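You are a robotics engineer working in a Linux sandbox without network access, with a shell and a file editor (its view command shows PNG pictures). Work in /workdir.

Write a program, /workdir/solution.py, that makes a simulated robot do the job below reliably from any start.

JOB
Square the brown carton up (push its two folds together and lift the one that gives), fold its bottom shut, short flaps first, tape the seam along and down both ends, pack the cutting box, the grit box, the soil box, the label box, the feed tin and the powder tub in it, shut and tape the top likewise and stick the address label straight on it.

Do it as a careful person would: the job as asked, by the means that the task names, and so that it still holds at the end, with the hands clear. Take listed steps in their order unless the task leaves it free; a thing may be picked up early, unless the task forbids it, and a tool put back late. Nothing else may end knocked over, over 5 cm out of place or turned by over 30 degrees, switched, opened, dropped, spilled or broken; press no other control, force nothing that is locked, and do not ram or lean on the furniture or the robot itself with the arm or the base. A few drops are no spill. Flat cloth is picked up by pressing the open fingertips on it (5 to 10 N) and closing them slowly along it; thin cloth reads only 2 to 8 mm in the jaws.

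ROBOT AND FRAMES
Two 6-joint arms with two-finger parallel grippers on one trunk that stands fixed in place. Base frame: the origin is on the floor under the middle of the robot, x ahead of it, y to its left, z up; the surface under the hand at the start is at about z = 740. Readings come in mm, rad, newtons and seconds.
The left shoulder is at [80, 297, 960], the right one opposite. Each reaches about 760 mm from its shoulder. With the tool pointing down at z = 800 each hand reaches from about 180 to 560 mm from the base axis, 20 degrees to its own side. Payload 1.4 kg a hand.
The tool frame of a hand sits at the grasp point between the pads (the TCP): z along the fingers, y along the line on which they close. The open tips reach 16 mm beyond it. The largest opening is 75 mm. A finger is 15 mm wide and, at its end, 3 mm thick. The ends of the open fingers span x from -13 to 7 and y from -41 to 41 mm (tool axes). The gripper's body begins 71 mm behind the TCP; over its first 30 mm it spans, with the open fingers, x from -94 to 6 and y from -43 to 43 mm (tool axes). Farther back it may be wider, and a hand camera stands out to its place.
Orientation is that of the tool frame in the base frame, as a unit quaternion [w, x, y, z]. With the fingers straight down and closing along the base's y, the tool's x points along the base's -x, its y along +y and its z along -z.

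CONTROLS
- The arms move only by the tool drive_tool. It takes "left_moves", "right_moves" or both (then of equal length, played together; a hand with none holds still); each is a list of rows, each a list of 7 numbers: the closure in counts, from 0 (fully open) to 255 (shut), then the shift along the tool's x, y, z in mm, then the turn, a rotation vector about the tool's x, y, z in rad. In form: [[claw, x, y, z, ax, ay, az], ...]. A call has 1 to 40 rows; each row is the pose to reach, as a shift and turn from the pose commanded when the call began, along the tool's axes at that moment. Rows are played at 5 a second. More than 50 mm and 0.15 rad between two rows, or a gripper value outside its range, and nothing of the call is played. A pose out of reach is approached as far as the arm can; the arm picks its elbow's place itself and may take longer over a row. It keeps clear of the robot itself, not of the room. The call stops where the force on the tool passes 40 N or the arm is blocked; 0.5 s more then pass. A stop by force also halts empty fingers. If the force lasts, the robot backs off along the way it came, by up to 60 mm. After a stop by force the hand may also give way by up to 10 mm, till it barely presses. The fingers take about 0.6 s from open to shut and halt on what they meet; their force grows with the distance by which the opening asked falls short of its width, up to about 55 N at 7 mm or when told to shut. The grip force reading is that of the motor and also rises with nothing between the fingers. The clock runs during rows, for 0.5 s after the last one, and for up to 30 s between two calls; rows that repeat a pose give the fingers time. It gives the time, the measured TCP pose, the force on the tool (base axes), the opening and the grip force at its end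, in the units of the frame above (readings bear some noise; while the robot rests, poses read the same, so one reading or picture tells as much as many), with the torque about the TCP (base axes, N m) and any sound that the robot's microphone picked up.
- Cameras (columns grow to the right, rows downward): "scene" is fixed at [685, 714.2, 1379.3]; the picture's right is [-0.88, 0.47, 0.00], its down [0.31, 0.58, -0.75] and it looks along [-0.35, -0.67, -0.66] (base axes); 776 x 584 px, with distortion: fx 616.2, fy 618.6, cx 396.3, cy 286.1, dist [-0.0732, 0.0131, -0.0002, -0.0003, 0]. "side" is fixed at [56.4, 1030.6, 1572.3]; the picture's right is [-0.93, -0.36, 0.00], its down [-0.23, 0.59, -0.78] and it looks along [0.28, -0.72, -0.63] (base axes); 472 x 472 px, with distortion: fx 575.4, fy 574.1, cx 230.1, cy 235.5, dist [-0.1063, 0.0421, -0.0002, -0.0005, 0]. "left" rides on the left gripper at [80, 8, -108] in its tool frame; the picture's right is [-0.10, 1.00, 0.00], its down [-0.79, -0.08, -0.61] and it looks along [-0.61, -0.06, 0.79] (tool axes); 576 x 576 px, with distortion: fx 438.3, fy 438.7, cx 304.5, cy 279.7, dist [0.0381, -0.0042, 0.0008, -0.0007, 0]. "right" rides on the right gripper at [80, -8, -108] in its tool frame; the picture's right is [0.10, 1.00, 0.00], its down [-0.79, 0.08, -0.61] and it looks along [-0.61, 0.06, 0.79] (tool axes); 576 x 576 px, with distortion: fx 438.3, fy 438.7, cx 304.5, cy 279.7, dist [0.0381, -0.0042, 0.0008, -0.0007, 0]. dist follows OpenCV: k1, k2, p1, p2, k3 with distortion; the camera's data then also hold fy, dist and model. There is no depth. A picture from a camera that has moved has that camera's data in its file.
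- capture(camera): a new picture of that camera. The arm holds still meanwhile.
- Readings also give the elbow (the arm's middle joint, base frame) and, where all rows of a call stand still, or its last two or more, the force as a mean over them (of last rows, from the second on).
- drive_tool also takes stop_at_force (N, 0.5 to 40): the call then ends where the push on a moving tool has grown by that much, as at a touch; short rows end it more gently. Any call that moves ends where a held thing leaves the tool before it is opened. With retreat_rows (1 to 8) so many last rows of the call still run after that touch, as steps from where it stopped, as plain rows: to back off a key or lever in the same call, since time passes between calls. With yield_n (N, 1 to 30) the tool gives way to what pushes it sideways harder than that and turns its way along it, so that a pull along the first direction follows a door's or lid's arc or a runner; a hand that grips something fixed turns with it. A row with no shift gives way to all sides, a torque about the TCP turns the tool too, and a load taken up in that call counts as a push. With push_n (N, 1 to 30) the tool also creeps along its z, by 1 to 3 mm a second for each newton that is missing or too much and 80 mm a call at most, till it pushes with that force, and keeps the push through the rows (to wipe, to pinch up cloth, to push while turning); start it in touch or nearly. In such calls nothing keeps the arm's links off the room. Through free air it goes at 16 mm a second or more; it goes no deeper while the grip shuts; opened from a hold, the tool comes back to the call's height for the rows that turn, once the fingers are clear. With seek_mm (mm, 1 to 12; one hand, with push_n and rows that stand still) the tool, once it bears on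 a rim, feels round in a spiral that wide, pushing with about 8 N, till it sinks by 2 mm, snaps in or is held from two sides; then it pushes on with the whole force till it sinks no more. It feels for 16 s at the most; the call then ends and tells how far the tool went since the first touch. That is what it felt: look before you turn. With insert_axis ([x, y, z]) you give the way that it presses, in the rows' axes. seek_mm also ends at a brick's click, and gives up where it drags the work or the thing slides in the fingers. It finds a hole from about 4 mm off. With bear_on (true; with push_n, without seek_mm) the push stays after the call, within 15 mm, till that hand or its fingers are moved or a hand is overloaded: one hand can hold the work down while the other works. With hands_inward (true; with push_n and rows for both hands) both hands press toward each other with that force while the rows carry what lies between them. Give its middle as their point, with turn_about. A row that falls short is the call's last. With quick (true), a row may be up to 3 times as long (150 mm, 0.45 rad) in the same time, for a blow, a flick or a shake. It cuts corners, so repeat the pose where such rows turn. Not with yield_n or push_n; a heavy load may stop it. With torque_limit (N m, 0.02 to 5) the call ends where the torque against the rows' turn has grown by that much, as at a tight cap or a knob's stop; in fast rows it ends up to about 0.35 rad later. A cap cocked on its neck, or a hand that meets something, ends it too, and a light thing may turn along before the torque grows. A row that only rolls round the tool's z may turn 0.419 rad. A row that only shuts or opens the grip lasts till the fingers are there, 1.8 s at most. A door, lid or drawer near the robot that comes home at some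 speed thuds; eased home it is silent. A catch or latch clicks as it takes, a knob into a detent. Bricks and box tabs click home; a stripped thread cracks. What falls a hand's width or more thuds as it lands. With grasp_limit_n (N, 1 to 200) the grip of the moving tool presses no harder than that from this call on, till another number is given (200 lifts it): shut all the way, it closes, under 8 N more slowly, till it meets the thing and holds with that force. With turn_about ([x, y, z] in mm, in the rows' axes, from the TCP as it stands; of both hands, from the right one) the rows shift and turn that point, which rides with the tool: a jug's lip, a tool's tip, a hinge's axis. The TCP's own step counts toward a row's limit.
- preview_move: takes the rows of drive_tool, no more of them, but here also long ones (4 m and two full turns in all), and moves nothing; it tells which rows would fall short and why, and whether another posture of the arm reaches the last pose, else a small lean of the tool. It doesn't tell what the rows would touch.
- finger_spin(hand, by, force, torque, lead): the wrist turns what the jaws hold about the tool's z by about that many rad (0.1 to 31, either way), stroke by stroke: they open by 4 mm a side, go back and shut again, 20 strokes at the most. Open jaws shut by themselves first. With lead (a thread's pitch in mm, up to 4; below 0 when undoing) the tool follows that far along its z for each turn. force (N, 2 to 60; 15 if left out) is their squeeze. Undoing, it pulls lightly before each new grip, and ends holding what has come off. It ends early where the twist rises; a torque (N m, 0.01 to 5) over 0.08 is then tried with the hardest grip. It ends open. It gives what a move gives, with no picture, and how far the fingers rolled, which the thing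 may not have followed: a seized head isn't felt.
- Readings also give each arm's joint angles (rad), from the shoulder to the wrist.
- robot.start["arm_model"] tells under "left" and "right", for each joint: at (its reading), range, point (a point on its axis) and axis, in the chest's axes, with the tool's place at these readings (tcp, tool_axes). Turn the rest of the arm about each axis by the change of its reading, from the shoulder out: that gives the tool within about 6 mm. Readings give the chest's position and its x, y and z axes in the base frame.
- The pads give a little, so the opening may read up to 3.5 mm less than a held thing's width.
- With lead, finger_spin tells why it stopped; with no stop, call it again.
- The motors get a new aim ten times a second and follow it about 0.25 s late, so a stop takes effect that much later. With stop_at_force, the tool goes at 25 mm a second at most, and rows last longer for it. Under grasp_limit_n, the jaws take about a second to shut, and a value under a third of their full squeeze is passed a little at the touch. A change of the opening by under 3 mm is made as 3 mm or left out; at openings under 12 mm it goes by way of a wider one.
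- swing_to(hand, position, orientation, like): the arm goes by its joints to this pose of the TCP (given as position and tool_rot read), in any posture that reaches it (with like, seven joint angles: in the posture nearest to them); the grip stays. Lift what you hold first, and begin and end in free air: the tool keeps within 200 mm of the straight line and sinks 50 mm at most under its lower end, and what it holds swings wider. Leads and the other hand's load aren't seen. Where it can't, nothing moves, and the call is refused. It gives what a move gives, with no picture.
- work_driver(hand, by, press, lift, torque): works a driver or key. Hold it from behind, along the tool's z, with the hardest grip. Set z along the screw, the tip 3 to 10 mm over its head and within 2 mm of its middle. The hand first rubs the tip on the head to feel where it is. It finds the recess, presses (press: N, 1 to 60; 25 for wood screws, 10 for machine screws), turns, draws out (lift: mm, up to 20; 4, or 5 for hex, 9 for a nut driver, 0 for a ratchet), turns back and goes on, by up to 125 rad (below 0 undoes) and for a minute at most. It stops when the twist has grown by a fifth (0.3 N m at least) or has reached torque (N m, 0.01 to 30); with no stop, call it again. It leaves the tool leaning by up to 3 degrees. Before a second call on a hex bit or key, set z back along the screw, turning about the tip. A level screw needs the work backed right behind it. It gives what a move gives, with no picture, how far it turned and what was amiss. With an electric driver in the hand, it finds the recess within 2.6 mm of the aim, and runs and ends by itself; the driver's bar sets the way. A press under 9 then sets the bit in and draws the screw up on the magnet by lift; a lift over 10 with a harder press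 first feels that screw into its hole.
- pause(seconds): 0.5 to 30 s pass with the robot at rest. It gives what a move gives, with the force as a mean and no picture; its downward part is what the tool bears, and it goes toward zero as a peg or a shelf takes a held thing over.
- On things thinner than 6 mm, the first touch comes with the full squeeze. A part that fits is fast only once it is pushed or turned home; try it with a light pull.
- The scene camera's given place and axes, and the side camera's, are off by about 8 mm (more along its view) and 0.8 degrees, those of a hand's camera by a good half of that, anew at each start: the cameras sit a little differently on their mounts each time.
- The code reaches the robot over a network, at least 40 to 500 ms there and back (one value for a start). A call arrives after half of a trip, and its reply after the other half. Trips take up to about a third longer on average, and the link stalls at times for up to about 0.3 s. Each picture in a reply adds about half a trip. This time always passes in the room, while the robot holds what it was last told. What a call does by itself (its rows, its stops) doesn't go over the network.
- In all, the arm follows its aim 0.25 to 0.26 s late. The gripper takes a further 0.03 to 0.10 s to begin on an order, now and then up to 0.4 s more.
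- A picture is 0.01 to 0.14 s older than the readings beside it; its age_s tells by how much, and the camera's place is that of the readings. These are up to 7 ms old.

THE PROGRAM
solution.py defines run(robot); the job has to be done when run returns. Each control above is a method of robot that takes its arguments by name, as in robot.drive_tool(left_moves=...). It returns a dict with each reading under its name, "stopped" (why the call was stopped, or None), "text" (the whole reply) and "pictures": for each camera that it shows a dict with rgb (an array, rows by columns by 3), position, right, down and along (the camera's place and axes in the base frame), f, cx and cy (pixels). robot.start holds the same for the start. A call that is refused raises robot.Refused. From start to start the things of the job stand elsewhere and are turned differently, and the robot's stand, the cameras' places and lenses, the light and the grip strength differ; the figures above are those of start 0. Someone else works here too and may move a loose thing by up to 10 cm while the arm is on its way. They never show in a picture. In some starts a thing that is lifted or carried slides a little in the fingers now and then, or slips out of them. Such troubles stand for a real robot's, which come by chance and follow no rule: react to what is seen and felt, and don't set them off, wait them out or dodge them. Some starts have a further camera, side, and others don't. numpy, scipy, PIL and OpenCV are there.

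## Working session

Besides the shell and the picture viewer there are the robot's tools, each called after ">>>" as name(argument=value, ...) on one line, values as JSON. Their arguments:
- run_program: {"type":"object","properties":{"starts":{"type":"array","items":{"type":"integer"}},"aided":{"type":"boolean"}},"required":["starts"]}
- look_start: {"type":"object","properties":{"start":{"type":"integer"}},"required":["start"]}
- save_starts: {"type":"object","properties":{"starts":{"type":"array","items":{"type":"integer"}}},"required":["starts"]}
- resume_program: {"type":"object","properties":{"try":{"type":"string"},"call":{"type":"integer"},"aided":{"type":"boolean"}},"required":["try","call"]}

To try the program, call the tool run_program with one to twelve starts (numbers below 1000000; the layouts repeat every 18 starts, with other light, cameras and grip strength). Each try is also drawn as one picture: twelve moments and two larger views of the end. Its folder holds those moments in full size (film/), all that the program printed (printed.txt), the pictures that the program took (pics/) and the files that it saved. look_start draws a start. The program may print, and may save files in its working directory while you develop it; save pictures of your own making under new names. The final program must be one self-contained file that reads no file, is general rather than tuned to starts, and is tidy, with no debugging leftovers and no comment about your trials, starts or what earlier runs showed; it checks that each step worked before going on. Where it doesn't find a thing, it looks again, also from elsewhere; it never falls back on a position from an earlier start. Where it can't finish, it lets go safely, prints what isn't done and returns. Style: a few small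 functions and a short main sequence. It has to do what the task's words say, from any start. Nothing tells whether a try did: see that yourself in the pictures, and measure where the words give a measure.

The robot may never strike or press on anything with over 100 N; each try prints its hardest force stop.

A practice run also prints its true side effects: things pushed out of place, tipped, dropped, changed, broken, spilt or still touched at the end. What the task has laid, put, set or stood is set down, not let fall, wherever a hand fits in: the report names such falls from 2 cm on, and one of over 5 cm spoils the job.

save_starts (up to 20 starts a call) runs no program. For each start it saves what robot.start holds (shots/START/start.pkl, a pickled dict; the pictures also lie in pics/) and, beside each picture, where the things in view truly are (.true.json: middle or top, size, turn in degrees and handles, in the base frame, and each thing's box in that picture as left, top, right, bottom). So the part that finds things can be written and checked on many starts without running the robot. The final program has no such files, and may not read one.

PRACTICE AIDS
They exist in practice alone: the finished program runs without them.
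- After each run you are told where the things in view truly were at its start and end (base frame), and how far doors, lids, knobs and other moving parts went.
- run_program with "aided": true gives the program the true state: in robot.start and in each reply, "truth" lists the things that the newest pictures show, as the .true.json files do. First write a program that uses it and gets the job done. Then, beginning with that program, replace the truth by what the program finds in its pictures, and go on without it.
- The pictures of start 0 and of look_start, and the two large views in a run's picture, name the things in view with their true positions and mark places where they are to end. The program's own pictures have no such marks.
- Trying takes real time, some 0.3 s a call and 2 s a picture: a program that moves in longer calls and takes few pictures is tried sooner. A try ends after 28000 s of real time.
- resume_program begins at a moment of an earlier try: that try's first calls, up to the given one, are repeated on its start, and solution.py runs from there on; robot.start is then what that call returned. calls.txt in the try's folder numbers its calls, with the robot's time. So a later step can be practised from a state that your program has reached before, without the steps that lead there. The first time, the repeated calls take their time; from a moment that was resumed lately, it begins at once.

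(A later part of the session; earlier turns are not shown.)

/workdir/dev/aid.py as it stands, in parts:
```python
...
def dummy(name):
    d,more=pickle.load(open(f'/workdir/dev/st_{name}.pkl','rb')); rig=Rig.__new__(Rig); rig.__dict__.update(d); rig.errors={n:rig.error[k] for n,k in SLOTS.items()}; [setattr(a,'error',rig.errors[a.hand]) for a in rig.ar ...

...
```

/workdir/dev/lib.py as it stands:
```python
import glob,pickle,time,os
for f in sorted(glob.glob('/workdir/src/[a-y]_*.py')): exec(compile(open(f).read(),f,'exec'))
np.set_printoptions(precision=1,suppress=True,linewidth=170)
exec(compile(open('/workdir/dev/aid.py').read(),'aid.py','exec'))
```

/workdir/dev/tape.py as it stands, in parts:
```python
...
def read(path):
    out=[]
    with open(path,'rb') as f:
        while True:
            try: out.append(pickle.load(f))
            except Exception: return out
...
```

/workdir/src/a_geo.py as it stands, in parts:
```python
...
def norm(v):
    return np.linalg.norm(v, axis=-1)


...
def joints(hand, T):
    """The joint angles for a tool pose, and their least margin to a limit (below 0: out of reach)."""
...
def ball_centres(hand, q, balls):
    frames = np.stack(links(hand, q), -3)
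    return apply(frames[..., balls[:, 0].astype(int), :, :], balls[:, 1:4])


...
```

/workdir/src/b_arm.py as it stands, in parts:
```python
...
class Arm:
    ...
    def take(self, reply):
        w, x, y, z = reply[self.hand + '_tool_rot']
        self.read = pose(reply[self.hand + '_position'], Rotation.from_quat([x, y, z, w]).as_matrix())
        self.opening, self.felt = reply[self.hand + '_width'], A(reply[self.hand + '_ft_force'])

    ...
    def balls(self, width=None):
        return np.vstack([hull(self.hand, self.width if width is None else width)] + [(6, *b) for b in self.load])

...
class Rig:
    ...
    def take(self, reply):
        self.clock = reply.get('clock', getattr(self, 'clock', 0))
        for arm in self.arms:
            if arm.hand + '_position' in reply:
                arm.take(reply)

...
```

```bash
cd /workdir; cat src/d_calib.py src/f_square.py src/g_turn.py
```

```text
# ---------------------------------------------------------------- cameras, and what they tell about the arms' errors

def nudge(x):
    return pose(x[..., :3], rot(x[..., 3:6]))


class Shot:
    """A picture with the place of its camera."""

    def __init__(self, rig, name, picture):
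        self.name, self.rgb, self.error = name, picture['rgb'], rig.errors[name]
        self.K = A([[picture['f'], 0, picture['cx']], [0, picture.get('fy', picture['f']), picture['cy']], [0, 0, 1]])
        self.dist = A(picture.get('dist', [0] * 5), float)
        self.seat = pose(picture['position'], np.column_stack([picture[k] for k in ('right', 'down', 'along')]))
        if name in HANDS:
            arm = getattr(rig, name)
            self.q, self.seat, self.opening = arm.bent, inv(arm.read) @ self.seat, arm.opening
        self.T = self.place(self.error)

    def place(self, error):
        if self.name not in HANDS:
            return self.seat @ nudge(error)
        return moved(links(self.name, self.q + error[..., :6])[-1], error[..., 6:9]) @ nudge(error[..., 9:]) @ self.seat

    def rays(self, pixels):
        flat = cv2.undistortPoints(A(pixels, float).reshape(-1, 1, 2), self.K, self.dist).reshape(-1, 2)
        return np.c_[flat, np.ones(len(flat))]

    def project(self, points):
        """Pixels of points; those behind the camera or far to its side come out beyond the picture."""
        x, y, z = np.moveaxis((points - pos(self.T)) @ ori(self.T), -1, 0)
        x, y = np.clip([x / np.maximum(z, 1), y / np.maximum(z, 1)], -1.2, 1.2)
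        (k1, k2, p1, p2, k3), r = self.dist, x * x + y * y
        radial = 1 + r * (k1 + r * (k2 + r * k3))
        bent = np.stack([x * radial + 2 * p1 * x * y + p2 * (r + 2 * x * x), y * radial + 2 * p2 * x * y + p1 * (r + 2 * y * y)], -1)
        return np.where(z[..., None] > 1, bent * np.diag(self.K)[:2] + self.K[:2, 2], -99)

    def on_level(self, pixels, height):
        ways = self.rays(pixels) @ ori(self.T).T
        return pos(self.T) + ways * ((height - self.T[2, 3]) / np.minimum(ways[:, 2], -1e-3))[:, None]


def find_features(shots):
    sift = cv2.SIFT_create(1500, contrastThreshold=.02)
    for s in shots:
        mask = np.full(s.rgb.shape[:2], 255, np.uint8)
        if s.name in HANDS:
            fingers = np.percentile([t.rgb.mean(2) for t in shots if t.name == s.name], 85, axis=0) < 100
            fingers[:200], fingers[480:] = False, True
            mask[ndimage.maximum_filter(fingers, 15)] = 0
        points, looks = sift.detectAndCompute(cv2.cvtColor(s.rgb, cv2.COLOR_RGB2GRAY), mask)
        s.spots, s.looks = s.rays(A([p.pt for p in points]) - .25), np.sqrt(looks / looks.sum(1, keepdims=True))


def cross_rays(origins, ways, groups):
    """For each group of rays the point nearest to them all."""
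    across = EYE - unit(ways)[:, :, None] * unit(ways)[:, None]
    left, right = np.zeros((groups.max() + 1, 3, 3)), np.zeros((groups.max() + 1, 3))
    np.add.at(left, groups, across)
    np.add.at(right, groups, times(across, origins))
    return times(inv(left + 1e-7 * EYE), right)


def look_alikes(s, t):
    gaps = np.sqrt(np.maximum(2 - 2 * s.looks @ t.looks.T, 0))
    best, two = gaps.argmin(1), np.partition(gaps, 1, axis=1)
    mine = np.flatnonzero((gaps.argmin(0)[best] == np.arange(len(best))) & (two[:, 0] < np.minimum(.8 * two[:, 1], .5)))
    return mine, best[mine]


def tracks(shots, matches, tolerance):
    """Features seen in three or more shots, as arrays of shot, feature and ray."""
    firsts, pairs = np.cumsum([0] + [len(s.spots) for s in shots]), []
    for (i, j), (a, b) in matches.items():
        if len(a) < 8:
            continue
        s, t = shots[i], shots[j]
        ways = np.vstack([s.spots[a] @ ori(s.T).T, t.spots[b] @ ori(t.T).T])
        origins, groups = np.repeat([pos(s.T), pos(t.T)], len(a), 0), np.tile(np.arange(len(a)), 2)
        points = cross_rays(origins, ways, groups)
        good = (angle(points[groups] - origins, ways).reshape(2, -1).max(0) < tolerance)
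        good &= (points[:, 2] > 600) & (points[:, 0] > 150) & (np.abs(points).max(1) < 1300)
        a, b = a[good], b[good]
        if tolerance > 1:
            agreed = cv2.findEssentialMat(s.spots[a, :2], t.spots[b, :2], EYE, cv2.RANSAC, .999, .002)[1] if len(a) > 14 else None
            if agreed is None or agreed.sum() < 15:
                continue
            a, b = a[agreed[:, 0] > 0], b[agreed[:, 0] > 0]
        pairs.append(np.c_[firsts[i] + a, firsts[j] + b])
    if not pairs:
        raise Failed('the cameras find nothing to go by')
    pairs = np.vstack(pairs)
    graph = sparse.coo_matrix((np.ones(len(pairs)), pairs.T), shape=(firsts[-1],) * 2)
    group, shot = sparse.csgraph.connected_components(graph, directed=False)[1], np.repeat(np.arange(len(shots)), np.diff(firsts))
    sizes = np.bincount(group)
    good = ((sizes >= 3) & (np.bincount(np.unique(np.c_[group, shot], axis=0)[:, 0]) == sizes))[group]
    return shot[good], np.unique(group[good], return_inverse=True)[1], np.vstack([s.spots for s in shots])[good]


ARM_DOUBT = np.r_[np.radians([1.5, 1.5, 1.5, 3, 3, 3]), [7] * 3, [3.5] * 3, [.007] * 3]
DOUBT = np.r_[ARM_DOUBT, ARM_DOUBT, np.tile([10] * 3 + [.014] * 3, 2)]
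SLOTS = {'left': slice(0, 15), 'right': slice(15, 30), 'scene': slice(30, 36), 'side': slice(36, 42)}


LEVELS = TABLE + A([0, 12, 24, 38, 40, 75])     # the table, the flat carton, the boxes' tops, the label
LEVEL_DOUBT = A([1.5, 3, 1.2, 1.2, 1.2, 1.5])


def levels_of(points):
    """For each feature the known level surface that it lies on, and how sure that is."""
    tilts = A(list(itertools.product(np.arange(-.036, .037, .004), np.arange(-.018, .019, .003), np.arange(-18, 19))))
    heights = np.c_[points[:, :2] - (450, 100), np.ones(len(points))]
    near = np.exp(-((np.arange(700, 860)[:, None] + .5 - LEVELS) / (LEVEL_DOUBT + .8)) ** 2 / 2) / (LEVEL_DOUBT + .8)
    crowd = (norm(points[:, None] - points) < 30).sum(1)
    bins = np.clip(points[:, 2] + tilts @ heights.T - 700, 0, 159).astype(int)
    best = (near.max(1)[bins] @ crowd ** -.5 * np.exp(-norm(tilts / (.09, .04, 45)) ** 2)).argmax()
    print('   level', tilts[best] * (1000, 1000, 1))  # DEV
    level = near.argmax(1)[bins[best]]
    return LEVELS[level], (near.max(1)[bins[best]] > .15) / LEVEL_DOUBT[level] ** 2 / crowd ** .5


def adjust(shots, errors, seen, scales, level=False):
    """Bundle adjustment of the arms' and cameras' errors, with some slack for each shot."""
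    shot, spot, rays = seen
    count, places = len(shots), A([s.T for s in shots])
    points = cross_rays(pos(places)[shot], times(ori(places)[shot], rays), spot)
    stiff = np.r_[DOUBT, np.concatenate([np.repeat([.8, .002] if s.name in HANDS else [.05, 1e-4], 3) for s in shots])] ** -2.
    chain = np.hstack([np.zeros((6 * count, 42)), np.eye(6 * count)])
    heights, sure = levels_of(points) if level else (0, 0)
    for scale in scales:
        slack = []
        for i, s in enumerate(shots):
            due, near = s.place(s.error), s.place(s.error + 1e-4 * np.eye(len(s.error)))
            chain[6 * i:6 * i + 6, SLOTS[s.name]] = np.c_[pos(near) - pos(due), rotvec(ori(near) @ ori(due).T)].T / 1e-4
            slack += [pos(places[i]) - pos(due), rotvec(ori(places[i]) @ ori(due).T)]
        back, arms = ori(places)[shot].swapaxes(1, 2), points[spot] - pos(places)[shot]
        local = times(back, arms)
        depth = np.maximum(local[:, 2:], 20)
        miss = 440 * (rays - local / depth)[:, :2]
        by_point = 440 / depth[..., None] * (back[:, :2] - (local / depth)[:, :2, None] * back[:, 2:])
        by_shot = np.concatenate([-by_point, by_point @ skew(arms)], 2)
        weight = (1 / (1 + (miss ** 2).sum(1) / scale ** 2) / max(.7, scale / 3) ** 2)[:, None, None]
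        shot_side, point_side = by_shot.swapaxes(1, 2) * weight, by_point.swapaxes(1, 2) * weight
        U, u, V, v = np.zeros((count, 6, 6)), np.zeros((count, 6)), np.zeros((len(points), 3, 3)), np.zeros(points.shape)
        for total, index, part in ((U, shot, shot_side @ by_shot), (u, shot, times(shot_side, miss)),
                                   (V, spot, point_side @ by_point), (v, spot, times(point_side, miss))):
            np.add.at(total, index, part)
        V[:, 2, 2] += sure
        v[:, 2] += sure * (heights - points[:, 2])
        V, W = inv(V + 1e-4 * EYE), np.zeros((count, len(points), 6, 3))
        W[shot, spot] = shot_side @ by_point
        WV, W = (M.swapaxes(1, 2).reshape(6 * count, -1) for M in (W @ V, W))
        step = np.linalg.solve(chain.T @ (sparse.block_diag(U).toarray() - WV @ W.T) @ chain + np.diag(stiff),
                               chain.T @ (u.ravel() - WV @ v.ravel()) - stiff * np.concatenate([errors, *slack]))
        errors += step[:42]
        shifts = (chain @ step).reshape(-1, 6)
        points += times(V, v - (W.T @ shifts.ravel()).reshape(-1, 3))
        places = pose(pos(places) + shifts[:, :3], rot(shifts[:, 3:]) @ ori(places))
    for s, T in zip(shots, places):
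        s.T = T
    sound = norm(miss) < 1
    print('   adjust', len(points), np.median(norm(miss)).round(2), np.bincount(shot[sound], minlength=count))  # DEV
    return points[(np.bincount(spot[sound], minlength=len(points)) >= 3) & (V[:, 2, 2] < 2)]  # DEV


def calibrate(rig, shots):
    find_features(shots)
    matches = {(i, j): look_alikes(shots[i], shots[j]) for i, j in itertools.combinations(range(len(shots)), 2)}
    adjust(shots, rig.error, tracks(shots, matches, 5), (30, 15, 8, 4, 2, 1, 1))
    seen = tracks(shots, matches, .2)
    adjust(shots, rig.error, seen, (4, 2, 1, .7))
    return adjust(shots, rig.error, seen, (4, 2, 1, .7, .7), level=True)


SURVEY = {'left': ((6, 23, 97, 75, -13, -91), (22, 34, 98, 74, -58, -88), (24, -2, 149, 24, -59, -93),
                   (-17, -24, 123, 72, 18, -103), (-56, 16, 105, 31, 1, -69), (-39, 48, 53, 75, 20, 36),
                   (-15, 16, 92, 70, -17, 80), (29, -18, 114, 69, -12, 79), (-23, -21, 156, -3, 28, 92),
                   (-41, 6, 137, 14, 57, 106), (-63, -3, 133, 56, 57, 101), (-52, 31, 103, 64, 53, 66)),
          'right': ((52, -22, 134, 38, -3, 85), (0, -9, 147, 3, 34, 82), (-29, 14, 134, 39, 68, 83),
                    (-22, 26, 86, 73, 1, 79), (33, 14, 118, 65, -50, -74), (64, 3, 134, 14, -46, -72),
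                    (59, 15, 122, -5, -25, -106), (47, 43, 78, 65, -62, -56), (41, 28, 68, 66, 15, -91),
                    (49, 41, 44, 75, -16, -51), (21, 32, 88, 60, 47, 36), (43, 27, 78, 64, -20, 86))}


def park(rig, arm, boxes):
    rig.travel(arm, links(arm.hand, np.radians([12 * arm.side, -35, 112, 70, 0, 0]))[-1], boxes, speed=260)


def survey(rig):
    """Pictures of the table from all cameras, with the hands in many postures well above it."""
    unknown, shots = [box(pose((450, 0, 790)), (900, 1600, 140)), box(pose((780, 0, 900)), (400, 1600, 400))], []
    park(rig, rig.left, unknown)
    for arm in (rig.right, rig.left):
        for q in np.radians(SURVEY[arm.hand]):
            rig.travel(arm, links(arm.hand, q)[-1], unknown, speed=260, rest=1)
            shots.append(rig.shoot(arm.hand))
        park(rig, arm, unknown)
    return shots + [rig.shoot(name) for name in rig.fixed]

# ---------------------------------------------------------------- squaring up

TIP_CORNERS = A([(x, y, 16) for x in (-8, 6) for y in (-3, 3)], float)


def lying(fold, across, corner):
    """The carton on its long wall with its left fold at `fold`, opened to `corner`."""
    R = axes(np.cross(across, Z), across)
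    return Carton(pose(fold + R @ (LENGTH / 2 * X + WIDTH / 2 * A([cos(corner), sin(corner), 0])), R), corner)


def folds(carton):
    """The left and the right fold of a lying carton."""
    half = LENGTH / 2 * X + WIDTH / 2 * A([cos(carton.corner), sin(carton.corner), 0])
    return apply(carton.T, -half), apply(carton.T, half)


def leading_edge(R, way):
    """The point of the shut fingertips that is foremost along a way."""
    ahead = TIP_CORNERS @ times(R.swapaxes(-1, -2), way)[..., None]
    weights = np.exp(2 * (ahead - ahead.max(-2, keepdims=True)))
    return (weights * TIP_CORNERS).sum(-2) / weights.sum(-2)


def fingertip_path(rig, arm, stages, stiffness=1., partner=None, turns=ORIENTATIONS, width=0, point=TIP):
    """Poses for the fingertips through stages of (place, force, boxes, cost of each orientation)."""
    costs = []
    for i, (place, force, boxes, liking) in enumerate(stages):
        liking = liking + np.zeros(len(turns))
        cost, fair = liking + 100., liking < 25
        cost[fair] = liking[fair] + rig.strain(arm, placed(place, turns[fair], point), boxes, force, width,
                                               False if partner is None else partner[i], point)
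        costs.append(cost)
    turns, rig.worst = smoothest(turns, costs, stiffness)
    return placed(A([s[0] for s in stages]), turns, point)


def pointing(direction, slack):
    return (angle(ORIENTATIONS[:, :, 2], direction) / slack) ** 2


def poking(way, height):
    """How ill each orientation suits a poke at a height, with the fingertips on the table."""
    edge = times(ORIENTATIONS, leading_edge(ORIENTATIONS, way))
    rise = edge[:, 2] - (ORIENTATIONS[:, 2] @ TIP_CORNERS.T).min(-1)
    behind = times(ORIENTATIONS, leading_edge(ORIENTATIONS, way)) @ way - (ORIENTATIONS @ A([(-17, -6, 0), (-17, 6, 0), (6, -6, 0), (6, 6, 0)]).T).transpose(0, 2, 1).dot(way).max(-1)
    return ((rise - height) / .7) ** 2 + np.maximum(0, 4 - behind) ** 2


def level_jaws(closing, leans):
    """Orientations that point down, close along the given level directions and lean round them."""
    closing = np.reshape(closing, (-1, 1, 3))
    z = times(rot(np.radians(leans)[:, None] * closing), -Z)
    return np.concatenate([axes(z, np.cross(way * closing, z)).reshape(-1, 3, 3) for way in (1, -1)])


def crowding(frames, points, room, need):
    """How badly points that ride on each of the frames lack free room round them."""
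    low = apply(frames[:, None], A(points, float)) * (1, 1, 0) + (TABLE + 20) * Z
    return (np.maximum(0, need - clearance(low, room, table=False).min(1)) / 5) ** 2


def elbow_room(flat, room):
    """A place near the flat carton's own that is handy for the arms and leaves room at its folds."""
    steps = A(list(itertools.product(range(-120, 71, 10), range(-140, 91, 10), range(-8, 29, 4))), float)
    frames = pose(pos(flat.T) + steps * (1, 1, 0), turn(Z, steps[:, 2]) @ ori(flat.T))
    x, y, yaw = frames[:, 0, 3], frames[:, 1, 3], heading(-frames[:, :3, 2])
    cost = norm(steps / (60, 60, 15)) + (np.maximum(0, np.abs(x - 400) - 25) / 45) ** 2 + (np.maximum(0, np.abs(y + 150) - 30) / 25) ** 2
    cost += (np.maximum(0, np.abs(yaw + 3) - 5) / 6) ** 2
    outline = [(a, 0, b) for a in np.linspace(-205, 205, 21) for b in np.linspace(-137, 137, 13) if abs(a) == 205 or abs(b) == 137]
    best = np.argsort(cost)[:2500]
    cost, frames = cost[best], frames[best]
    cost += crowding(frames, outline, room, 16) + crowding(between(flat.T, frames, np.full(len(best), .5)), outline, room, 4)
    cost += crowding(frames, [(a, 0, b) for a in (-225, 225) for b in (-30, 0, 30)], room, 28)
    return flat.but(T=frames[cost.argmin()])


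def drag(rig, flat, goal, room):
    """Slides the flat carton with two spread fingertips on its middle."""
    arm, boxes = rig.right, room + flat.panels()
    frames = between(flat.T, goal.T, (0, .5, 1))
    turns = level_jaws(times(turn(Z, np.arange(-60, 61, 20)), flat.T[:3, 0] * (1, 1, 0)), np.arange(-30, 31, 10))
    paths = frames[:, None] @ inv(flat.T) @ placed(pos(flat.T) * (1, 1, 0) + (TABLE + 13) * Z, turns, TIP)
    costs = sum(rig.strain(arm, T, room, -10 * Z, 70, point=TIP) for T in paths) + (angle(turns[:, :, 2], -Z) / 30) ** 2
    path = paths[:, costs.argmin()]
    arm.width, arm.point = 70, TIP
    rig.travel(arm, moved(path[0], 25 * Z), boxes)
    pull = 4 * unit(pos(goal.T) - pos(flat.T)) - 10 * Z
    rig.move({arm: path[[0, 0, 1, 2, 2]]}, {arm: [0 * Z, -10 * Z, pull, pull, 0 * Z]}, speed=50)
    rig.move({arm: moved(path[2], 40 * Z)})


JAWS, LEAN = 56., 26.


def pocket(carton):
    """The right hand's pose at the right fold: one pad behind it and, once it has risen, the other fingertip on the upper wall."""
    across, corner = carton.T[:3, 0], carton.corner
    drop = np.interp(corner, (12, 34), (9, JAWS * sin(LEAN)))
    back = np.tan(np.radians(min(LEAN, 90 - corner)))
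    tip = folds(carton)[1] + (CARD - drop) * Z + (CARD * sin(corner) - drop * back) * across
    return placed(tip, axes(-sin(LEAN) * across - cos(LEAN) * Z, np.cross(across, Z)), (-1, -JAWS / 2, 16))


def touch_table(rig, arms, paths):
    """Lowers the fingertips from just over the table until they bear on it; tells how far below their aims that was."""
    rig.settle(*arms, within=1.5, tries=2)
    rig.move(paths, {arm: -3 * Z for arm in arms}, speed=25, rest=2)
    return [arm.aim[2, 3] - arm.T[2, 3] for arm in arms]


def on_table(T, width):
    """The pose lowered or raised until the fingertips just touch the table."""
    corners = TIP_CORNERS + np.sign(TIP_CORNERS) * Y * width / 2
    return moved(T, (TABLE - apply(T, corners)[:, 2].min()) * Z)


def opening_plan(rig, flat, room):
    """The carton's stages from flat to past square, and each hand's poses and forces."""
    left, right = rig.arms
    start, across = folds(flat)[0], unit(flat.T[:3, 0] * [1, 1, 0])
    corners = (2, 12, 34, 46, 58, 72, 88, 100)
    stages = [lying(start + (5 * (c > 40) - 5 + WIDTH * max(0, cos(34) - cos(min(c, 72)))) * across, across, c) for c in corners]
    near, far = np.moveaxis(A([folds(c) for c in stages]), 1, 0)
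    push = A([27, 27, 12, 8, 6, 5, 4, 3])[:, None] * unit(near - far)
    push -= A([0, 0, 1, 3, 3, 4, 5, 7])[:, None] * A([cos(c) * across + sin(c) * Z for c in corners])
    resist = -(push @ across)[:, None] * across - A([7, 7, 2, 0, 0, 0, 0, 0])[:, None] * Z
    near += A([0, 0, 0, 8, 13, 16, 18, 18])[:, None] * Z + A([0, 0, 0, 3, 2, 0, -4, -8])[:, None] * across
    likes = [poking(across, 3.5)] * 3 + [pointing(across - Z, 30)] * 5
    held = fingertip_path(rig, left, [(p, f, room + c.panels(), k) for p, f, c, k in zip(near, resist, stages, likes)], 3)
    left.width, left.point = 0, leading_edge(ori(held[0]), across)
    held = placed(near, ori(held), left.point)
    held[:3] = [on_table(T, 0) for T in held[:3]]
    lifted = A([pocket(c) for c in stages])
    right.width, right.point = JAWS, TIP
    lifted[0] = on_table(lifted[0], right.width)
    print('  open', round(rig.worst, 1), dirs(held[[0, -1]]), right.angles(lifted)[2].min().round(2))  # DEV
    return stages, {left: held, right: lifted}, {left: resist, right: push}


def at_stage(table, index):
    return {arm: rows[index] for arm, rows in table.items()}


def open_up(rig, flat, room):
    """Pushes the folds together and lifts the right one until the carton is past square. Gives None if it stays flat."""
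    left, right = rig.arms
    stages, paths, forces = opening_plan(rig, flat, room)
    across, first = unit(flat.T[:3, 0] * [1, 1, 0]), at_stage(paths, 0)
    downs = {left: moved(first[left], -3 * across), right: moved(first[right], 14 * across)}
    for arm, T in downs.items():
        rig.travel(arm, moved(T, 30 * Z), room + flat.panels())
    rig.move({arm: moved(T, 9 * Z) for arm, T in downs.items()}, speed=60)
    sunk = touch_table(rig, rig.arms, {arm: moved(T, -2 * Z) for arm, T in downs.items()})
    paths = {arm: moved(paths[arm], (-2 - depth) * Z) for arm, depth in zip(rig.arms, sunk)}
    paths[right][0, 2, 3] += 1.5
    rig.move({right: moved(paths[right][0], 13 * across)}, {right: 0 * Z}, speed=20)
    rig.settle(right, tries=2)
    rig.move(at_stage(paths, 0), {left: 2 * across - 3 * Z, right: -2 * across}, speed=25)
    rig.move(at_stage(paths, 0), at_stage(forces, 0)); brief(rig, 'squeeze')  # DEV

    def span():
        return norm(apply(left.T, left.point) - apply(right.T, (0, -JAWS / 2, 10)))

    shut = span()
    if shut > LENGTH + WIDTH - 20:
        rig.move(at_stage(paths, [1, 1, 2]), at_stage(forces, [1, 1, 2]), speed=30, rest=1); true_carton(rig, f'lift {span() - shut:.1f}', ['scene'])  # DEV
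    if not shut - 70 < span() < shut - 6:
        if shut > LENGTH + WIDTH - 20 and span() > shut - 6:
            rig.move(at_stage(paths, [0, 0]), {arm: [f[2], 0 * Z] for arm, f in forces.items()}, speed=40)
        rig.move({arm: moved(T, 50 * Z) for arm, T in downs.items()}, {arm: 0 * Z for arm in rig.arms}, speed=60)
        return None
    rig.move(at_stage(paths, slice(3, None)), at_stage(forces, slice(3, None)), speed=50); true_carton(rig, 'up', ['scene'])  # DEV
    rig.move({left: moved(left.aim, 40 * Z - 50 * across), right: right.aim}, {left: 0 * Z, right: -10 * Z - across}, speed=70)
    rig.travel(left, moved(left.aim, 130 * Z - 110 * across - 40 * X), room + stages[-1].panels())
    return stages[-1]


def set_creases(rig, carton, room, seconds):
    """With the right fold between the fingers, leans the carton well past square, holds it there and lets it spring back."""
    arm = rig.right
    start, across = folds(carton)[0], unit(carton.T[:3, 0] * [1, 1, 0])
    stages = [lying(start, across, c) for c in np.r_[np.linspace(carton.corner, 135, 4), np.linspace(135, 91, 4)[1:]]]
    forces = -A([9, 8, 6, 4, 3, 2, 0])[:, None] * Z
    path = A([pocket(c) for c in stages])
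    if not arm.force.any():
        arm.width, arm.point = JAWS, TIP
        rig.travel(arm, moved(path[0], 20 * (across + Z)), room + carton.panels())
        rig.move({arm: path[0]}, speed=40)
    rig.move({arm: path[:4]}, {arm: forces[:4]}, speed=60)
    rig.wait(seconds); true_carton(rig, 'bent', ['scene']); brief(rig, 'bent', arm)  # DEV
    rig.move({arm: path[4:]}, {arm: forces[4:]}, speed=60)
    rig.move({arm: moved(path[-1], A([12 * Z + 8 * across, 45 * (Z + across)]))})
    return stages[-1].but(corner=90.)

# ---------------------------------------------------------------- turning the carton between both hands

def wall_hold(rig, arm, stages, room, squeeze):
    """The best ways for a hand to bear on its end wall through the stages: with spread tips that steer, and with shut ones."""
    k = 0 if stages[0].T[1, 0] * arm.side > 0 else 2
    walls = A([c.wall(k) @ pose(CARD / 2 * X) for c in stages])
    boxes = [room + [box(c.T, (LENGTH + 7, WIDTH + 7, HEIGHT + 2 * FLAP))] for c in stages]
    forces = -squeeze * walls[:, :3, 0]
    leans, spins = np.arange(-40, 41, 10), np.arange(0, 360, 15)
    local = turn(X, spins)[:, None] @ axes(-X, Z) @ turn(Y, leans)
    costs = A([rig.strain(arm, placed(pos(w), (ori(w) @ local).reshape(-1, 3, 3), TIP), b, f, 70, False, TIP).reshape(len(spins), -1)
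               for w, b, f in zip(walls, boxes, forces)]) + (leans / 40) ** 2 + 3 * sin(spins)[:, None] ** 2
    spin = (costs.min(2).max(0) + costs.min(2).mean(0)).argmin()
    turns, worst = smoothest(local[spin], costs[:, spin], 30)
    spread = Record(path=placed(pos(walls), ori(walls) @ turns, TIP), cost=worst, width=70, forces=forces)
    print('   spread', arm.hand, round(worst, 1), spins[spin], [int(angle(R[:, 2], -X)) for R in turns])  # DEV
    if worst < 4:
        return [spread]
    path = fingertip_path(rig, arm, [(pos(w), f, b, pointing(f, 35)) for w, b, f in zip(walls, boxes, forces)], 3)
    print('   shut', round(rig.worst, 1), dirs(path[[0, -1]]))  # DEV
    return [spread, Record(path=path, cost=4 + rig.worst, width=0, forces=forces)]


def work_spot(room):
    """A level frame, y along the seam, where the carton stands free and the hands reach it well."""
    spots = A(list(itertools.product(range(350, 471, 10), range(-170, 21, 10), range(114, 131, 4))), float)
    frames = pose(spots * (1, 1, 0), turn(Z, spots[:, 2] - 90))
    outline = [(a, b, 0) for a in np.linspace(-90, 90, 9) for b in np.linspace(-125, 125, 11) if abs(a) == 90 or abs(b) == 125]
    cost = norm((spots - (415, -100, 120)) / (25, 50, 6)) ** 2 + crowding(frames, outline, room, 40) / 3
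    cost += crowding(frames, [(a, b, 0) for a in (-25, 25) for b in (-190, -160, 150)], room, 25) / 3
    return frames[cost.argmin()]


def somersault(carton, place, degrees):
    """Stages from a carton on the table to one turned head over heels that stands at a place (a level frame, y along the seam)."""
    stages = [carton]
    level = pose(pos(carton.T), axes(Z, np.cross(carton.T[:3, 0] * np.sign(carton.T[1, 0]), Z)))
    own = ori(level).T @ ori(carton.T)
    parts = np.linspace(0, 1, int(abs(degrees) / 22) + 1)
    for part, lift in [(p, 28) for p in parts] + [(1, -1)]:
        frame = between(level, place, part)
        now = carton.but(T=pose(pos(frame) * (1, 1, 0), ori(frame) @ turn(Y, part * degrees) @ own))
        lowest = min(b.T[2, 3] - np.abs(b.T[2, :3]) @ b.half for b in now.panels())
        stages.append(now.but(T=moved(now.T, (TABLE + lift - lowest) * Z)))
    return stages


def carry(rig, stages, room, squeeze):
    """Squeezes the carton between both hands and takes it through the stages."""
    pairs = [p for p in itertools.product(*[wall_hold(rig, arm, stages, room, squeeze) for arm in rig.arms]) if p[0].width or p[1].width]
    holds = dict(zip(rig.arms, min(pairs, key=lambda p: p[0].cost + p[1].cost)))
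    for arm, hold in holds.items():
        arm.width, arm.point = hold.width, TIP
        rig.travel(arm, moved(hold.path[0], -22 * unit(hold.forces[0])), room + stages[0].panels())
    rig.move({a: moved(h.path[0], -6 * unit(h.forces[0])) for a, h in holds.items()}, speed=50)
    rig.settle(*rig.arms, within=1.5, tries=2)
    rig.move({a: h.path[[0, 0]] for a, h in holds.items()}, {a: [0 * Z, h.forces[0]] for a, h in holds.items()}, speed=30, rest=2)
    brief(rig, 'squeezed')  # DEV
    for i in range(1, len(stages) - 1):
        rig.move({a: h.path[i] for a, h in holds.items()}, {a: h.forces[i] for a, h in holds.items()}, speed=70); c = true_carton(rig, None, keep=i % 2)  # DEV
        print('     ', [min((apply(inv(c.wall(k)), apply(a.T, TIP)).round().tolist() for k in (0, 2)), key=norm) for a in rig.arms], round(c.corner), round(c.T[2, 3]), round(apart(ori(c.T), ori(stages[i].T))))  # DEV
    rig.move({a: h.path[[-1, -1]] for a, h in holds.items()}, {a: [h.forces[-1], 0 * Z] for a, h in holds.items()}, speed=30)
    rig.move({a: moved(a.aim, -30 * unit(h.forces[-1])) for a, h in holds.items()}, speed=60)


def stand_up(rig, carton, place, room):
    """Pinches the upper flap at its left edge, with the right hand as a stop across from it, and stands the tube on end."""
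    left, right = rig.arms
    stages = somersault(carton, place, 90)
    k = 1 if carton.T[2, 1] > 0 else 3
    F = carton.flap(k)
    side = np.sign(F[1, 1])
    choices = A(list(itertools.product((50, 58, 66), range(-20, 21, 10), (0, 6, 12))), float)
    tilts = np.r_[1, np.linspace(1, 0, len(stages) - 2), 0]
    paths = A([c.flap(k) @ pose(side * (LENGTH / 2 - 11) * Y + choices[:, :1] * Z, turn(X, side * choices[:, 1])
                                @ turn(Z, -side * tilt * choices[:, 2]) @ axes(-side * Y, -Z)) for c, tilt in zip(stages, tilts)])
    costs = A([rig.strain(left, T, room, width=26, partner=False, point=np.zeros(3)) for T in (*paths, paths[0] @ pose(-35 * Z))])
    best = (costs.max(0) + norm((choices - (66, 0, 0)) / (16, 20, 9)) ** 2).argmin()
    path, way = paths[:, best], -side * F[:3, 1]
    print('  pinch', costs[:, best].round(1), choices[best])  # DEV
    edge = apply(F, (-10, -side * (LENGTH / 2 + 2), 55))
    stop = fingertip_path(rig, right, [(edge, 0 * Z, room + carton.panels(), pointing(-Z, 20))])[0]
    print('  stop', rig.worst, dirs([stop]))  # DEV
    left.width, left.point, right.width, right.point = 26, np.zeros(3), 0, TIP
    rig.travel(right, moved(stop, 18 * way), room + carton.panels())
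    rig.travel(left, moved(path[0], -45 * way), room + carton.panels())
    rig.move({left: moved(path[0], -38 * way), right: moved(stop, 4 * way)}, speed=40)
    rig.settle(left, right, within=1.5, tries=2); brief(rig, 'before'); true_carton(rig, 'before')  # DEV
    rig.move({left: path[0], right: stop}, {left: 5 * way, right: -5 * way}, speed=35); brief(rig, 'in'); true_carton(rig, 'in')  # DEV
    rig.grip(left, 0); brief(rig, 'pinched')  # DEV
    rig.move({left: path[0], right: moved(stop, 50 * way + 20 * Z)}, {left: 0 * Z, right: 0 * Z})
    park(rig, right, room + carton.panels())
    left.weight, left.centre = 1.3, apply(inv(path[0]), pos(carton.T))
    for i in range(1, len(stages) - 1):
        rig.move({left: path[i]}, speed=100); c = true_carton(rig, None, keep=i % 2)  # DEV
        print('     ', apply(inv(c.flap(k)), pos(left.T)).round(), round(apart(ori(c.flap(k)), ori(stages[i].flap(k)))), round(c.corner), round(c.T[2, 3]), round(apart(ori(c.T), ori(stages[i].T))))  # DEV
    left.weight = 0
    rig.move({left: path[-1]}, speed=40, rest=2); brief(rig, 'down')  # DEV
    rig.grip(left, 26)
    rig.move({left: moved(path[-1], -45 * path[-1][:3, 2])}, speed=60)
    return stages[-1]
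```

View /workdir/pics/a.png

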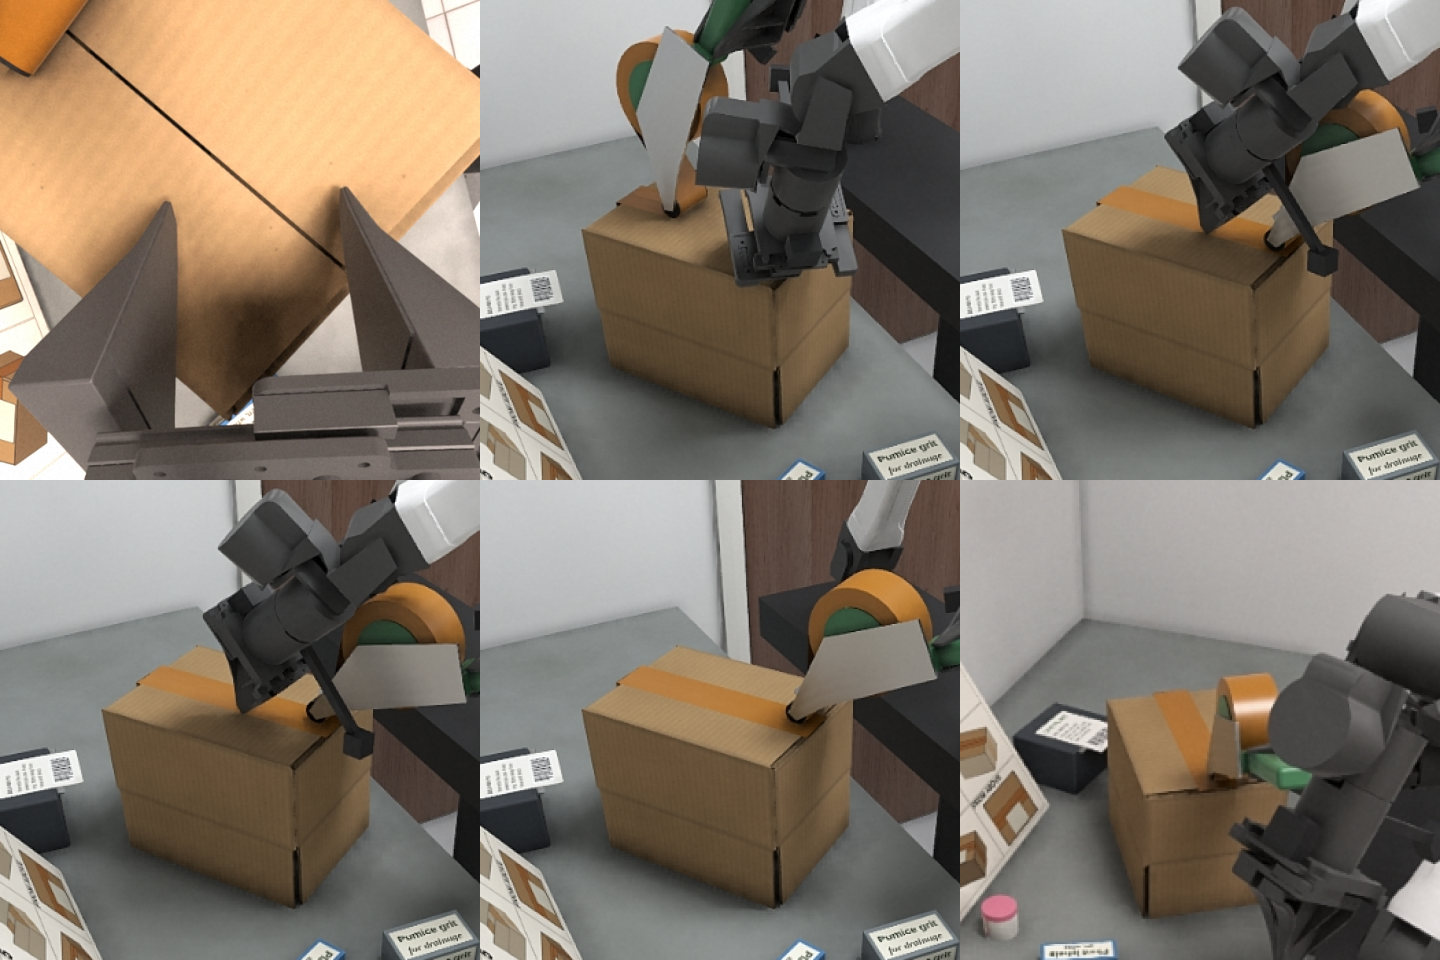

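```bash
cd /workdir/dev; ls -t tapes | head -4; python3 -c "
import tape,numpy as np
L=tape.read('tapes/092445_0.pkl')
print(len(L))
for i in list(range(150,186)):
    n,a,r=L[i]
    if n=='capture': continue
    t=[l for l in r['text'].split('\n') if not l.startswith(('left_','right_','chest','clock','stops so far','left joints'))] if isinstance(r,dict) else r
    print(i,n,list(a.keys()),[len(v) for v in a.values() if isinstance(v,list)],t, r.get('right_ft_force'), r.get('right_position'))
"
```

```text
092445_0.idx
092445_0.pkl
091633_0.idx
091633_0.pkl
147Traceback (most recent call last):
  File "<string>", line 6, in <module>
    n,a,r=L[i]
          ~^^^
IndexError: list index out of range
```

```bash
cd /workdir/dev; python3 -c "
import tape,numpy as np
L=tape.read('tapes/092445_0.pkl')
print(len(L))
for i in list(range(112,147)):
    n,a,r=L[i]
    if n=='capture': continue
    t=[l for l in r['text'].split('\n') if not l.startswith(('left_','right_','chest','clock','stops so far','left joints'))] if isinstance(r,dict) else r
    print(i+40,n,list(a.keys()),[len(v) for v in a.values() if isinstance(v,list)],t, r.get('right_ft_force'), r.get('right_position'))
"; ls /workdir/runs | tail -3; cat /workdir/runs/072_start0/printed.txt | tail
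```

```text
147
153 drive_tool ['right_moves'] [7] ["right joints allow a turn about the tool's z of: [2.967, -1.047]", 'heard: rip'] [-0.3, -3.3, 1.1] [301.7, 121.7, 1054.3]
155 drive_tool ['right_moves'] [6] ["right joints allow a turn about the tool's z of: [2.967, -1.047]", 'heard: rip'] [0.6, -5.1, 1.2] [273.4, 168.1, 1057.5]
157 drive_tool ['left_moves'] [16] ['the left forearm leant on something, up to 8 N'] [0.5, -4.8, 0.7] [273.1, 168.3, 1056.7]
159 drive_tool ['right_moves'] [3] ['right hand out of reach, approached as far as the arm can: row 2 (row 2: the arm would meet the other arm; short by 12.0 mm and 0.017 rad)', "right joints allow a turn about the tool's z of: [0.0, -1.047]", 'the left forearm leant on something, up to 8 N'] [-0.3, -2.8, -2.0] [273.2, 167.6, 1057.0]
160 swing_to ['hand', 'position', 'orientation'] [3, 4] ['the left forearm leant on something, up to 6 N'] [-0.2, 0.1, -1.7] [273.4, 166.2, 1053.4]
162 drive_tool ['right_moves'] [5] ['right hand out of reach, approached as far as the arm can: row 1 (row 1: the arm would meet the other arm; short by 17.0 mm and 0.035 rad)', "right joints allow a turn about the tool's z of: [0.0, -1.047]"] [-1.0, -1.7, -2.2] [273.1, 166.1, 1053.2]
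163 swing_to ['hand', 'position', 'orientation'] [3, 4] [] [0.4, -0.5, -1.4] [273.5, 165.6, 1051.5]
165 drive_tool ['right_moves'] [6] ['right hand out of reach, approached as far as the arm can: row 1 (row 1: the arm would meet the other arm; short by 11.0 mm and 0.017 rad)', "right joints allow a turn about the tool's z of: [0.0, -1.047]"] [-0.5, -4.1, -1.9] [272.8, 165.9, 1051.3]
166 swing_to ['hand', 'position', 'orientation'] [3, 4] [] [0.2, 0.8, -0.6] [273.4, 165.1, 1048.9]
168 drive_tool ['right_moves'] [6] ['right hand out of reach, approached as far as the arm can: row 1 (row 1: the arm would meet the other arm; short by 9.0 mm and 0.035 rad)', "right joints allow a turn about the tool's z of: [0.175, -1.047]"] [1.2, -0.3, -2.3] [273.1, 164.7, 1049.0]
169 swing_to ['hand', 'position', 'orientation'] [3, 4] [] [-0.3, 0.0, 0.8] [273.1, 164.0, 1045.9]
171 drive_tool ['right_moves'] [8] ["right joints allow a turn about the tool's z of: [3.142, -0.873]"] [-0.6, -5.3, 1.4] [278.4, 156.1, 1016.8]
173 drive_tool ['right_moves'] [3] ['right hand out of reach, approached as far as the arm can: row 3 (row 3: the arm would meet the other arm; short by 6.0 mm and 0.035 rad)', "right joints allow a turn about the tool's z of: [0.0, 0.0]"] [0.1, -4.2, 3.4] [262.3, 180.2, 1027.3]
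174 swing_to ['hand', 'position', 'orientation'] [3, 4] [] [-0.2, 3.6, -0.9] [263.7, 178.6, 1025.6]
177 drive_tool ['left_moves'] [11] [] [0.3, 0.2, -0.7] [263.2, 178.8, 1025.1]
178 drive_tool ['left_moves'] [17] ['the left upper arm leant on something, up to 8 N'] [1.6, 0.7, -0.1] [273.5, 173.8, 1023.7]
179 drive_tool ['right_moves'] [11] ['right hand out of reach, approached as far as the arm can: row 4 (row 4: the arm would meet the other arm; short by 6.0 mm and 0.07 rad)', "right joints allow a turn about the tool's z of: [0.0, -1.047]", 'the right forearm leant on something, up to 9 N'] [1.2, -1.0, -4.3] [273.8, 167.6, 1048.5]
180 swing_to ['hand', 'position', 'orientation'] [3, 4] [] [-0.3, -1.1, -1.9] [274.0, 167.6, 1046.3]
182 drive_tool ['right_moves'] [12] ['right hand out of reach, approached as far as the arm can: row 1 (row 1: the arm would meet the other arm; short by 9.0 mm and 0.017 rad)', "right joints allow a turn about the tool's z of: [0.0, -1.047]"] [-0.3, -1.3, -6.8] [274.8, 165.4, 1048.9]
183 swing_to ['hand', 'position', 'orientation'] [3, 4] [] [0.3, 1.8, -0.7] [273.6, 166.7, 1047.7]
070_start0
071_start0
072_start0
```

```bash
cd /workdir/dev; head -30 log_7030.txt | cut -c1-200; python3 -c "
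from lib import *
import tape
L=tape.read('tapes/092445_0.pkl')
rig,m=dummy('edge')
for i in (157,159,171,173,177,178,179,182):
    n,a,r=L[i-40]; rig.take(r)
    print(i,[ (np.degrees(joints(x.hand,x.read)[0]).round()) for x in rig.arms], r['left_elbow'],r['right_elbow'], r['left_position'])
    ql,qr=[joints(x.hand,x.read)[0] for x in rig.arms]
    bl,br=rig.left.balls(),rig.right.balls()
    cl,cr=ball_centres('left',ql,bl),ball_centres('right',qr,br)
    d=norm(cl[:,None]-cr)-bl[:,4,None]-br[:,4]
    for k in np.argsort(d.ravel())[:3]:
        a_,b_=np.unravel_index(k,d.shape); print('    ',d[a_,b_].round(),bl[a_],br[b_],cl[a_].round())
"
```

```text
tape 092445_0 replays 0
lying [42 66s] at [ 377. -116.  829.] x [   1. -100.    0.] z [-100.   -1.    0.] corner 92 [ 0. -0. -0.  0.  0.  0.  0.  0.]
place [400. -40.   0.] 121.99999999993737
  pinch [1.1 0.2 0.  0.  0.  0.  0.  2.2] [50.  0. 12.]
  stop 0.0656999445332254 [(0, 5, 90)]
before [46 79s] l [274.  31. 915.] e[-0. -1. -0.] r0 F[-1.  2.  1.] w26 | r [ 274. -241.  904.] e[ 0. -0. -1.] r1 F[ 1. -1. -0.] w0
before [48 79s] at [ 377. -113.  828.] x [   1. -100.    0.] z [-100.   -1.    0.] corner 94 [ 0. -0. -0.  0.  0.  0.  0.  0.]
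in [49 81s] l [280.  -3. 917.] e[5. 2. 2.] r1 F[-0.  7.  1.] w26 | r [ 272. -236.  905.] e[-1.  1. -0.] r0 F[ 0. -6.  2.] w0
in [51 81s] at [ 377. -115.  829.] x [  -0. -100.    0.] z [-100.    0.    0.] corner 93 [ 0. -0. 30.  0.  0.  0.  0.  0.]
pinched [52 83s] l [281.  -8. 936.] e[ 6. -3. 20.] r5 F[-0.  8.  1.] w3 | r [ 272. -239.  905.] e[-1. -2. -1.] r1 F[ 0. -7. -1.] w0
      [  4. 108.  48.] 11 91 849 11
      [  5. 108.  48.] 10 91 889 10
      [  6. 107.  50.] 7 91 923 7
      [  7. 106.  51.] 5 92 925 5
      [  5. 106.  53.] 4 93 906 4
down [70 97s] l [414. 102. 980.] e[-0.  1.  4.] r1 F[-0. -1.  4.] w3 | r [ 251. -343. 1054.] e[-2. -2.  2.] r1 F[-0.  1.  0.] w0
stands [74 100s] at [399. -51. 876.] x [ 53. -85.  -0.] z [ -0.  -0. 100.] corner 88 [ 1.  1. 16.  1.  0.  0.  0.  0.]
  short 3.7 [(-24, 37, -162), (52, 13, 170)]
  short 24.6 [(80, 41, -119), (52, 13, -135)]
  short 3.7 [(-24, 37, -162), (52, 13, 170)]
  short 24.6 [(80, 41, -119), (52, 13, -135)]
at flaps [80 112s] l [326.  66. 991.] e[-1.  1. -2.] r0 F[0. 0. 1.] w0 | r [ 471. -167.  994.] e[0. 1. 0.] r0 F[ 2. -1. -1.] w0
short held [82 128s] l [348.  29. 876.] e[-1.  2. -1.] r1 F[-1.  0.  0.] w0 | r [ 448. -127.  879.] e[-1.  3.  2.] r1 F[-5.  0.  1.] w0
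short held [84 128s] at [393. -41. 876.] x [ 52. -85.   0.] z [  0.   0. 100.] corner 89 [160.   1. 149.   1.   0.   0.   0.   0.]
short [88 132s] at [393. -41. 876.] x [ 52. -85.   0.] z [  0.   0. 100.] corner 89 [98.  1. 91.  1.  0.  0.  0.  0.]
  handy 0.4 [0. 0. 0.] 39.0
gun gripped [94 142s] r [ 338. -483.  765.] e[-2. -0. -2.] r0 F[ 0. -0.  0.] w22
gun lifted [95 143s] r [ 342. -485.  792.] e[ 1. -2. -0.] r0 F[ 0.  0. -7.] w22
gun down [97 146s] r [ 353. -500.  765.] e[-4. -1. -1.] r1 F[-1. -0.  1.] w22
saved pre call 100
157 [array([-36.,  12., 110.,  13., -24.,  16.]), array([ 84.,  26.,  98., -21., -61., -55.])] [121.9, 255.0, 1218.0] [74.0, -164.0, 1196.9] [389.0, -4.3, 939.6]
     -30.0 [ 4.  0.  0.  0. 34.] [  6.   97.8 -49.2  15.2  33. ] [ 358.   87. 1082.]
     -24.0 [ 4.  0.  0.  0. 34.] [  6.   70.3 -49.2  10.4  33. ] [ 358.   87. 1082.]
     -21.0 [ 4. 45.  0.  0. 34.] [  6.   97.8 -49.2  15.2  33. ] [ 370.   55. 1052.]
159 [array([-36.,  12., 110.,  13., -24.,  16.]), array([ 84.,  26.,  97., -20., -61., -55.])] [121.9, 255.0, 1218.0] [74.0, -164.0, 1196.9] [389.0, -4.3, 939.4]
     -30.0 [ 4.  0.  0.  0. 34.] [  6.   97.8 -49.2  15.2  33. ] [ 358.   87. 1082.]
     -24.0 [ 4.  0.  0.  0. 34.] [  6.   70.3 -49.2  10.4  33. ] [ 358.   87. 1082.]
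     -21.0 [ 4. 45.  0.  0. 34.] [  6.   97.8 -49.2  15.2  33. ] [ 371.   55. 1052.]
171 [array([-36.,  13., 111.,  11., -23.,  16.]), array([ 84.,  34.,  97., -24., -69., -66.])] [122.9, 254.9, 1217.8] [76.9, -134.1, 1179.0] [392.1, -6.9, 938.5]
     -16.0 [ 4. 45.  0.  0. 34.] [  6.   97.8 -49.2  15.2  33. ] [ 371.   54. 1050.]
     -13.0 [ 4.  0.  0.  0. 34.] [  6.   97.8 -49.2  15.2  33. ] [ 358.   86. 1080.]
     -13.0 [ 4.  0.  0.  0. 34.] [  6.   70.3 -49.2  10.4  33. ] [ 358.   86. 1080.]
173 [array([-36.,  13., 111.,  11., -24.,  16.]), array([ 86.,  35.,  94., -24., -67., -65.])] [122.9, 254.9, 1217.8] [72.0, -130.0, 1177.1] [392.2, -6.9, 938.9]
     -15.0 [ 4.  0.  0.  0. 34.] [  6.   97.8 -49.2  15.2  33. ] [ 358.   86. 1080.]
     -5.0 [  6.  -4. -33. -80.  10.] [  6.  150.   21.   24.4  28. ] [341.  33. 996.]
     -2.0 [ 4. 45.  0.  0. 34.] [  6.  111.6 -25.   17.7  33. ] [ 372.   54. 1051.]
177 [array([-20.,   7., 120.,  -0., -35.,  21.]), array([ 86.,  35.,  94., -24., -67., -66.])] [108.1, 281.8, 1222.0] [72.0, -130.0, 1177.1] [440.9, 73.8, 959.5]
     6.0 [  6. -18. -64. -77.   8.] [  6.  111.6 -25.   17.7  33. ] [ 358.   93. 1015.]
     9.0 [  6. -44. -64. -77.   8.] [  6.  111.6 -25.   17.7  33. ] [ 365.   82. 1038.]
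     12.0 [  6. -18. -64. -77.   8.] [ 6.  97.8 -0.8 15.2 33. ] [ 358.   93. 1015.]
178 [array([ 62., -36., 113.,  69.,  -1.,   2.]), array([ 85.,  35.,  94., -23., -67., -66.])] [-2.9, 181.8, 1175.0] [76.0, -131.1, 1177.1] [149.5, 466.9, 1063.2]
     18.0 [  1.   0.   0. 200.  42.] [ 3. 74.  0. 58. 38.] [  14.  215. 1123.]
     26.0 [  1.   0.   0. 130.  42.] [ 3. 74.  0. 58. 38.] [  34.  251. 1066.]
     34.0 [  1.   0.   0. 130.  42.] [ 4.  0.  0.  0. 34.] [  34.  251. 1066.]
179 [array([ 62., -36., 113.,  69.,  -1.,   2.]), array([ 84.,  29.,  93., -15., -65., -55.])] [-3.0, 181.2, 1173.9] [74.9, -150.9, 1190.0] [148.4, 466.6, 1064.4]
     23.0 [  1.   0.   0. 200.  42.] [ 3. 74.  0. 58. 38.] [  14.  214. 1122.]
     36.0 [  1.   0.   0. 264.  42.] [ 3. 74.  0. 58. 38.] [  -3.  181. 1174.]
     39.0 [  1.   0.   0. 200.  42.] [ 4.  0.  0.  0. 34.] [  14.  214. 1122.]
182 [array([ 62., -36., 113.,  69.,  -1.,   2.]), array([ 84.,  29.,  93., -11., -64., -53.])] [-3.0, 181.2, 1173.9] [75.0, -154.1, 1190.9] [148.3, 466.7, 1064.6]
     25.0 [  1.   0.   0. 200.  42.] [ 3. 74.  0. 58. 38.] [  14.  214. 1122.]
     37.0 [  1.   0.   0. 264.  42.] [ 3. 74.  0. 58. 38.] [  -3.  180. 1173.]
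     40.0 [  1.   0.   0. 200.  42.] [ 4.  0.  0.  0. 34.] [  14.  214. 1122.]
```

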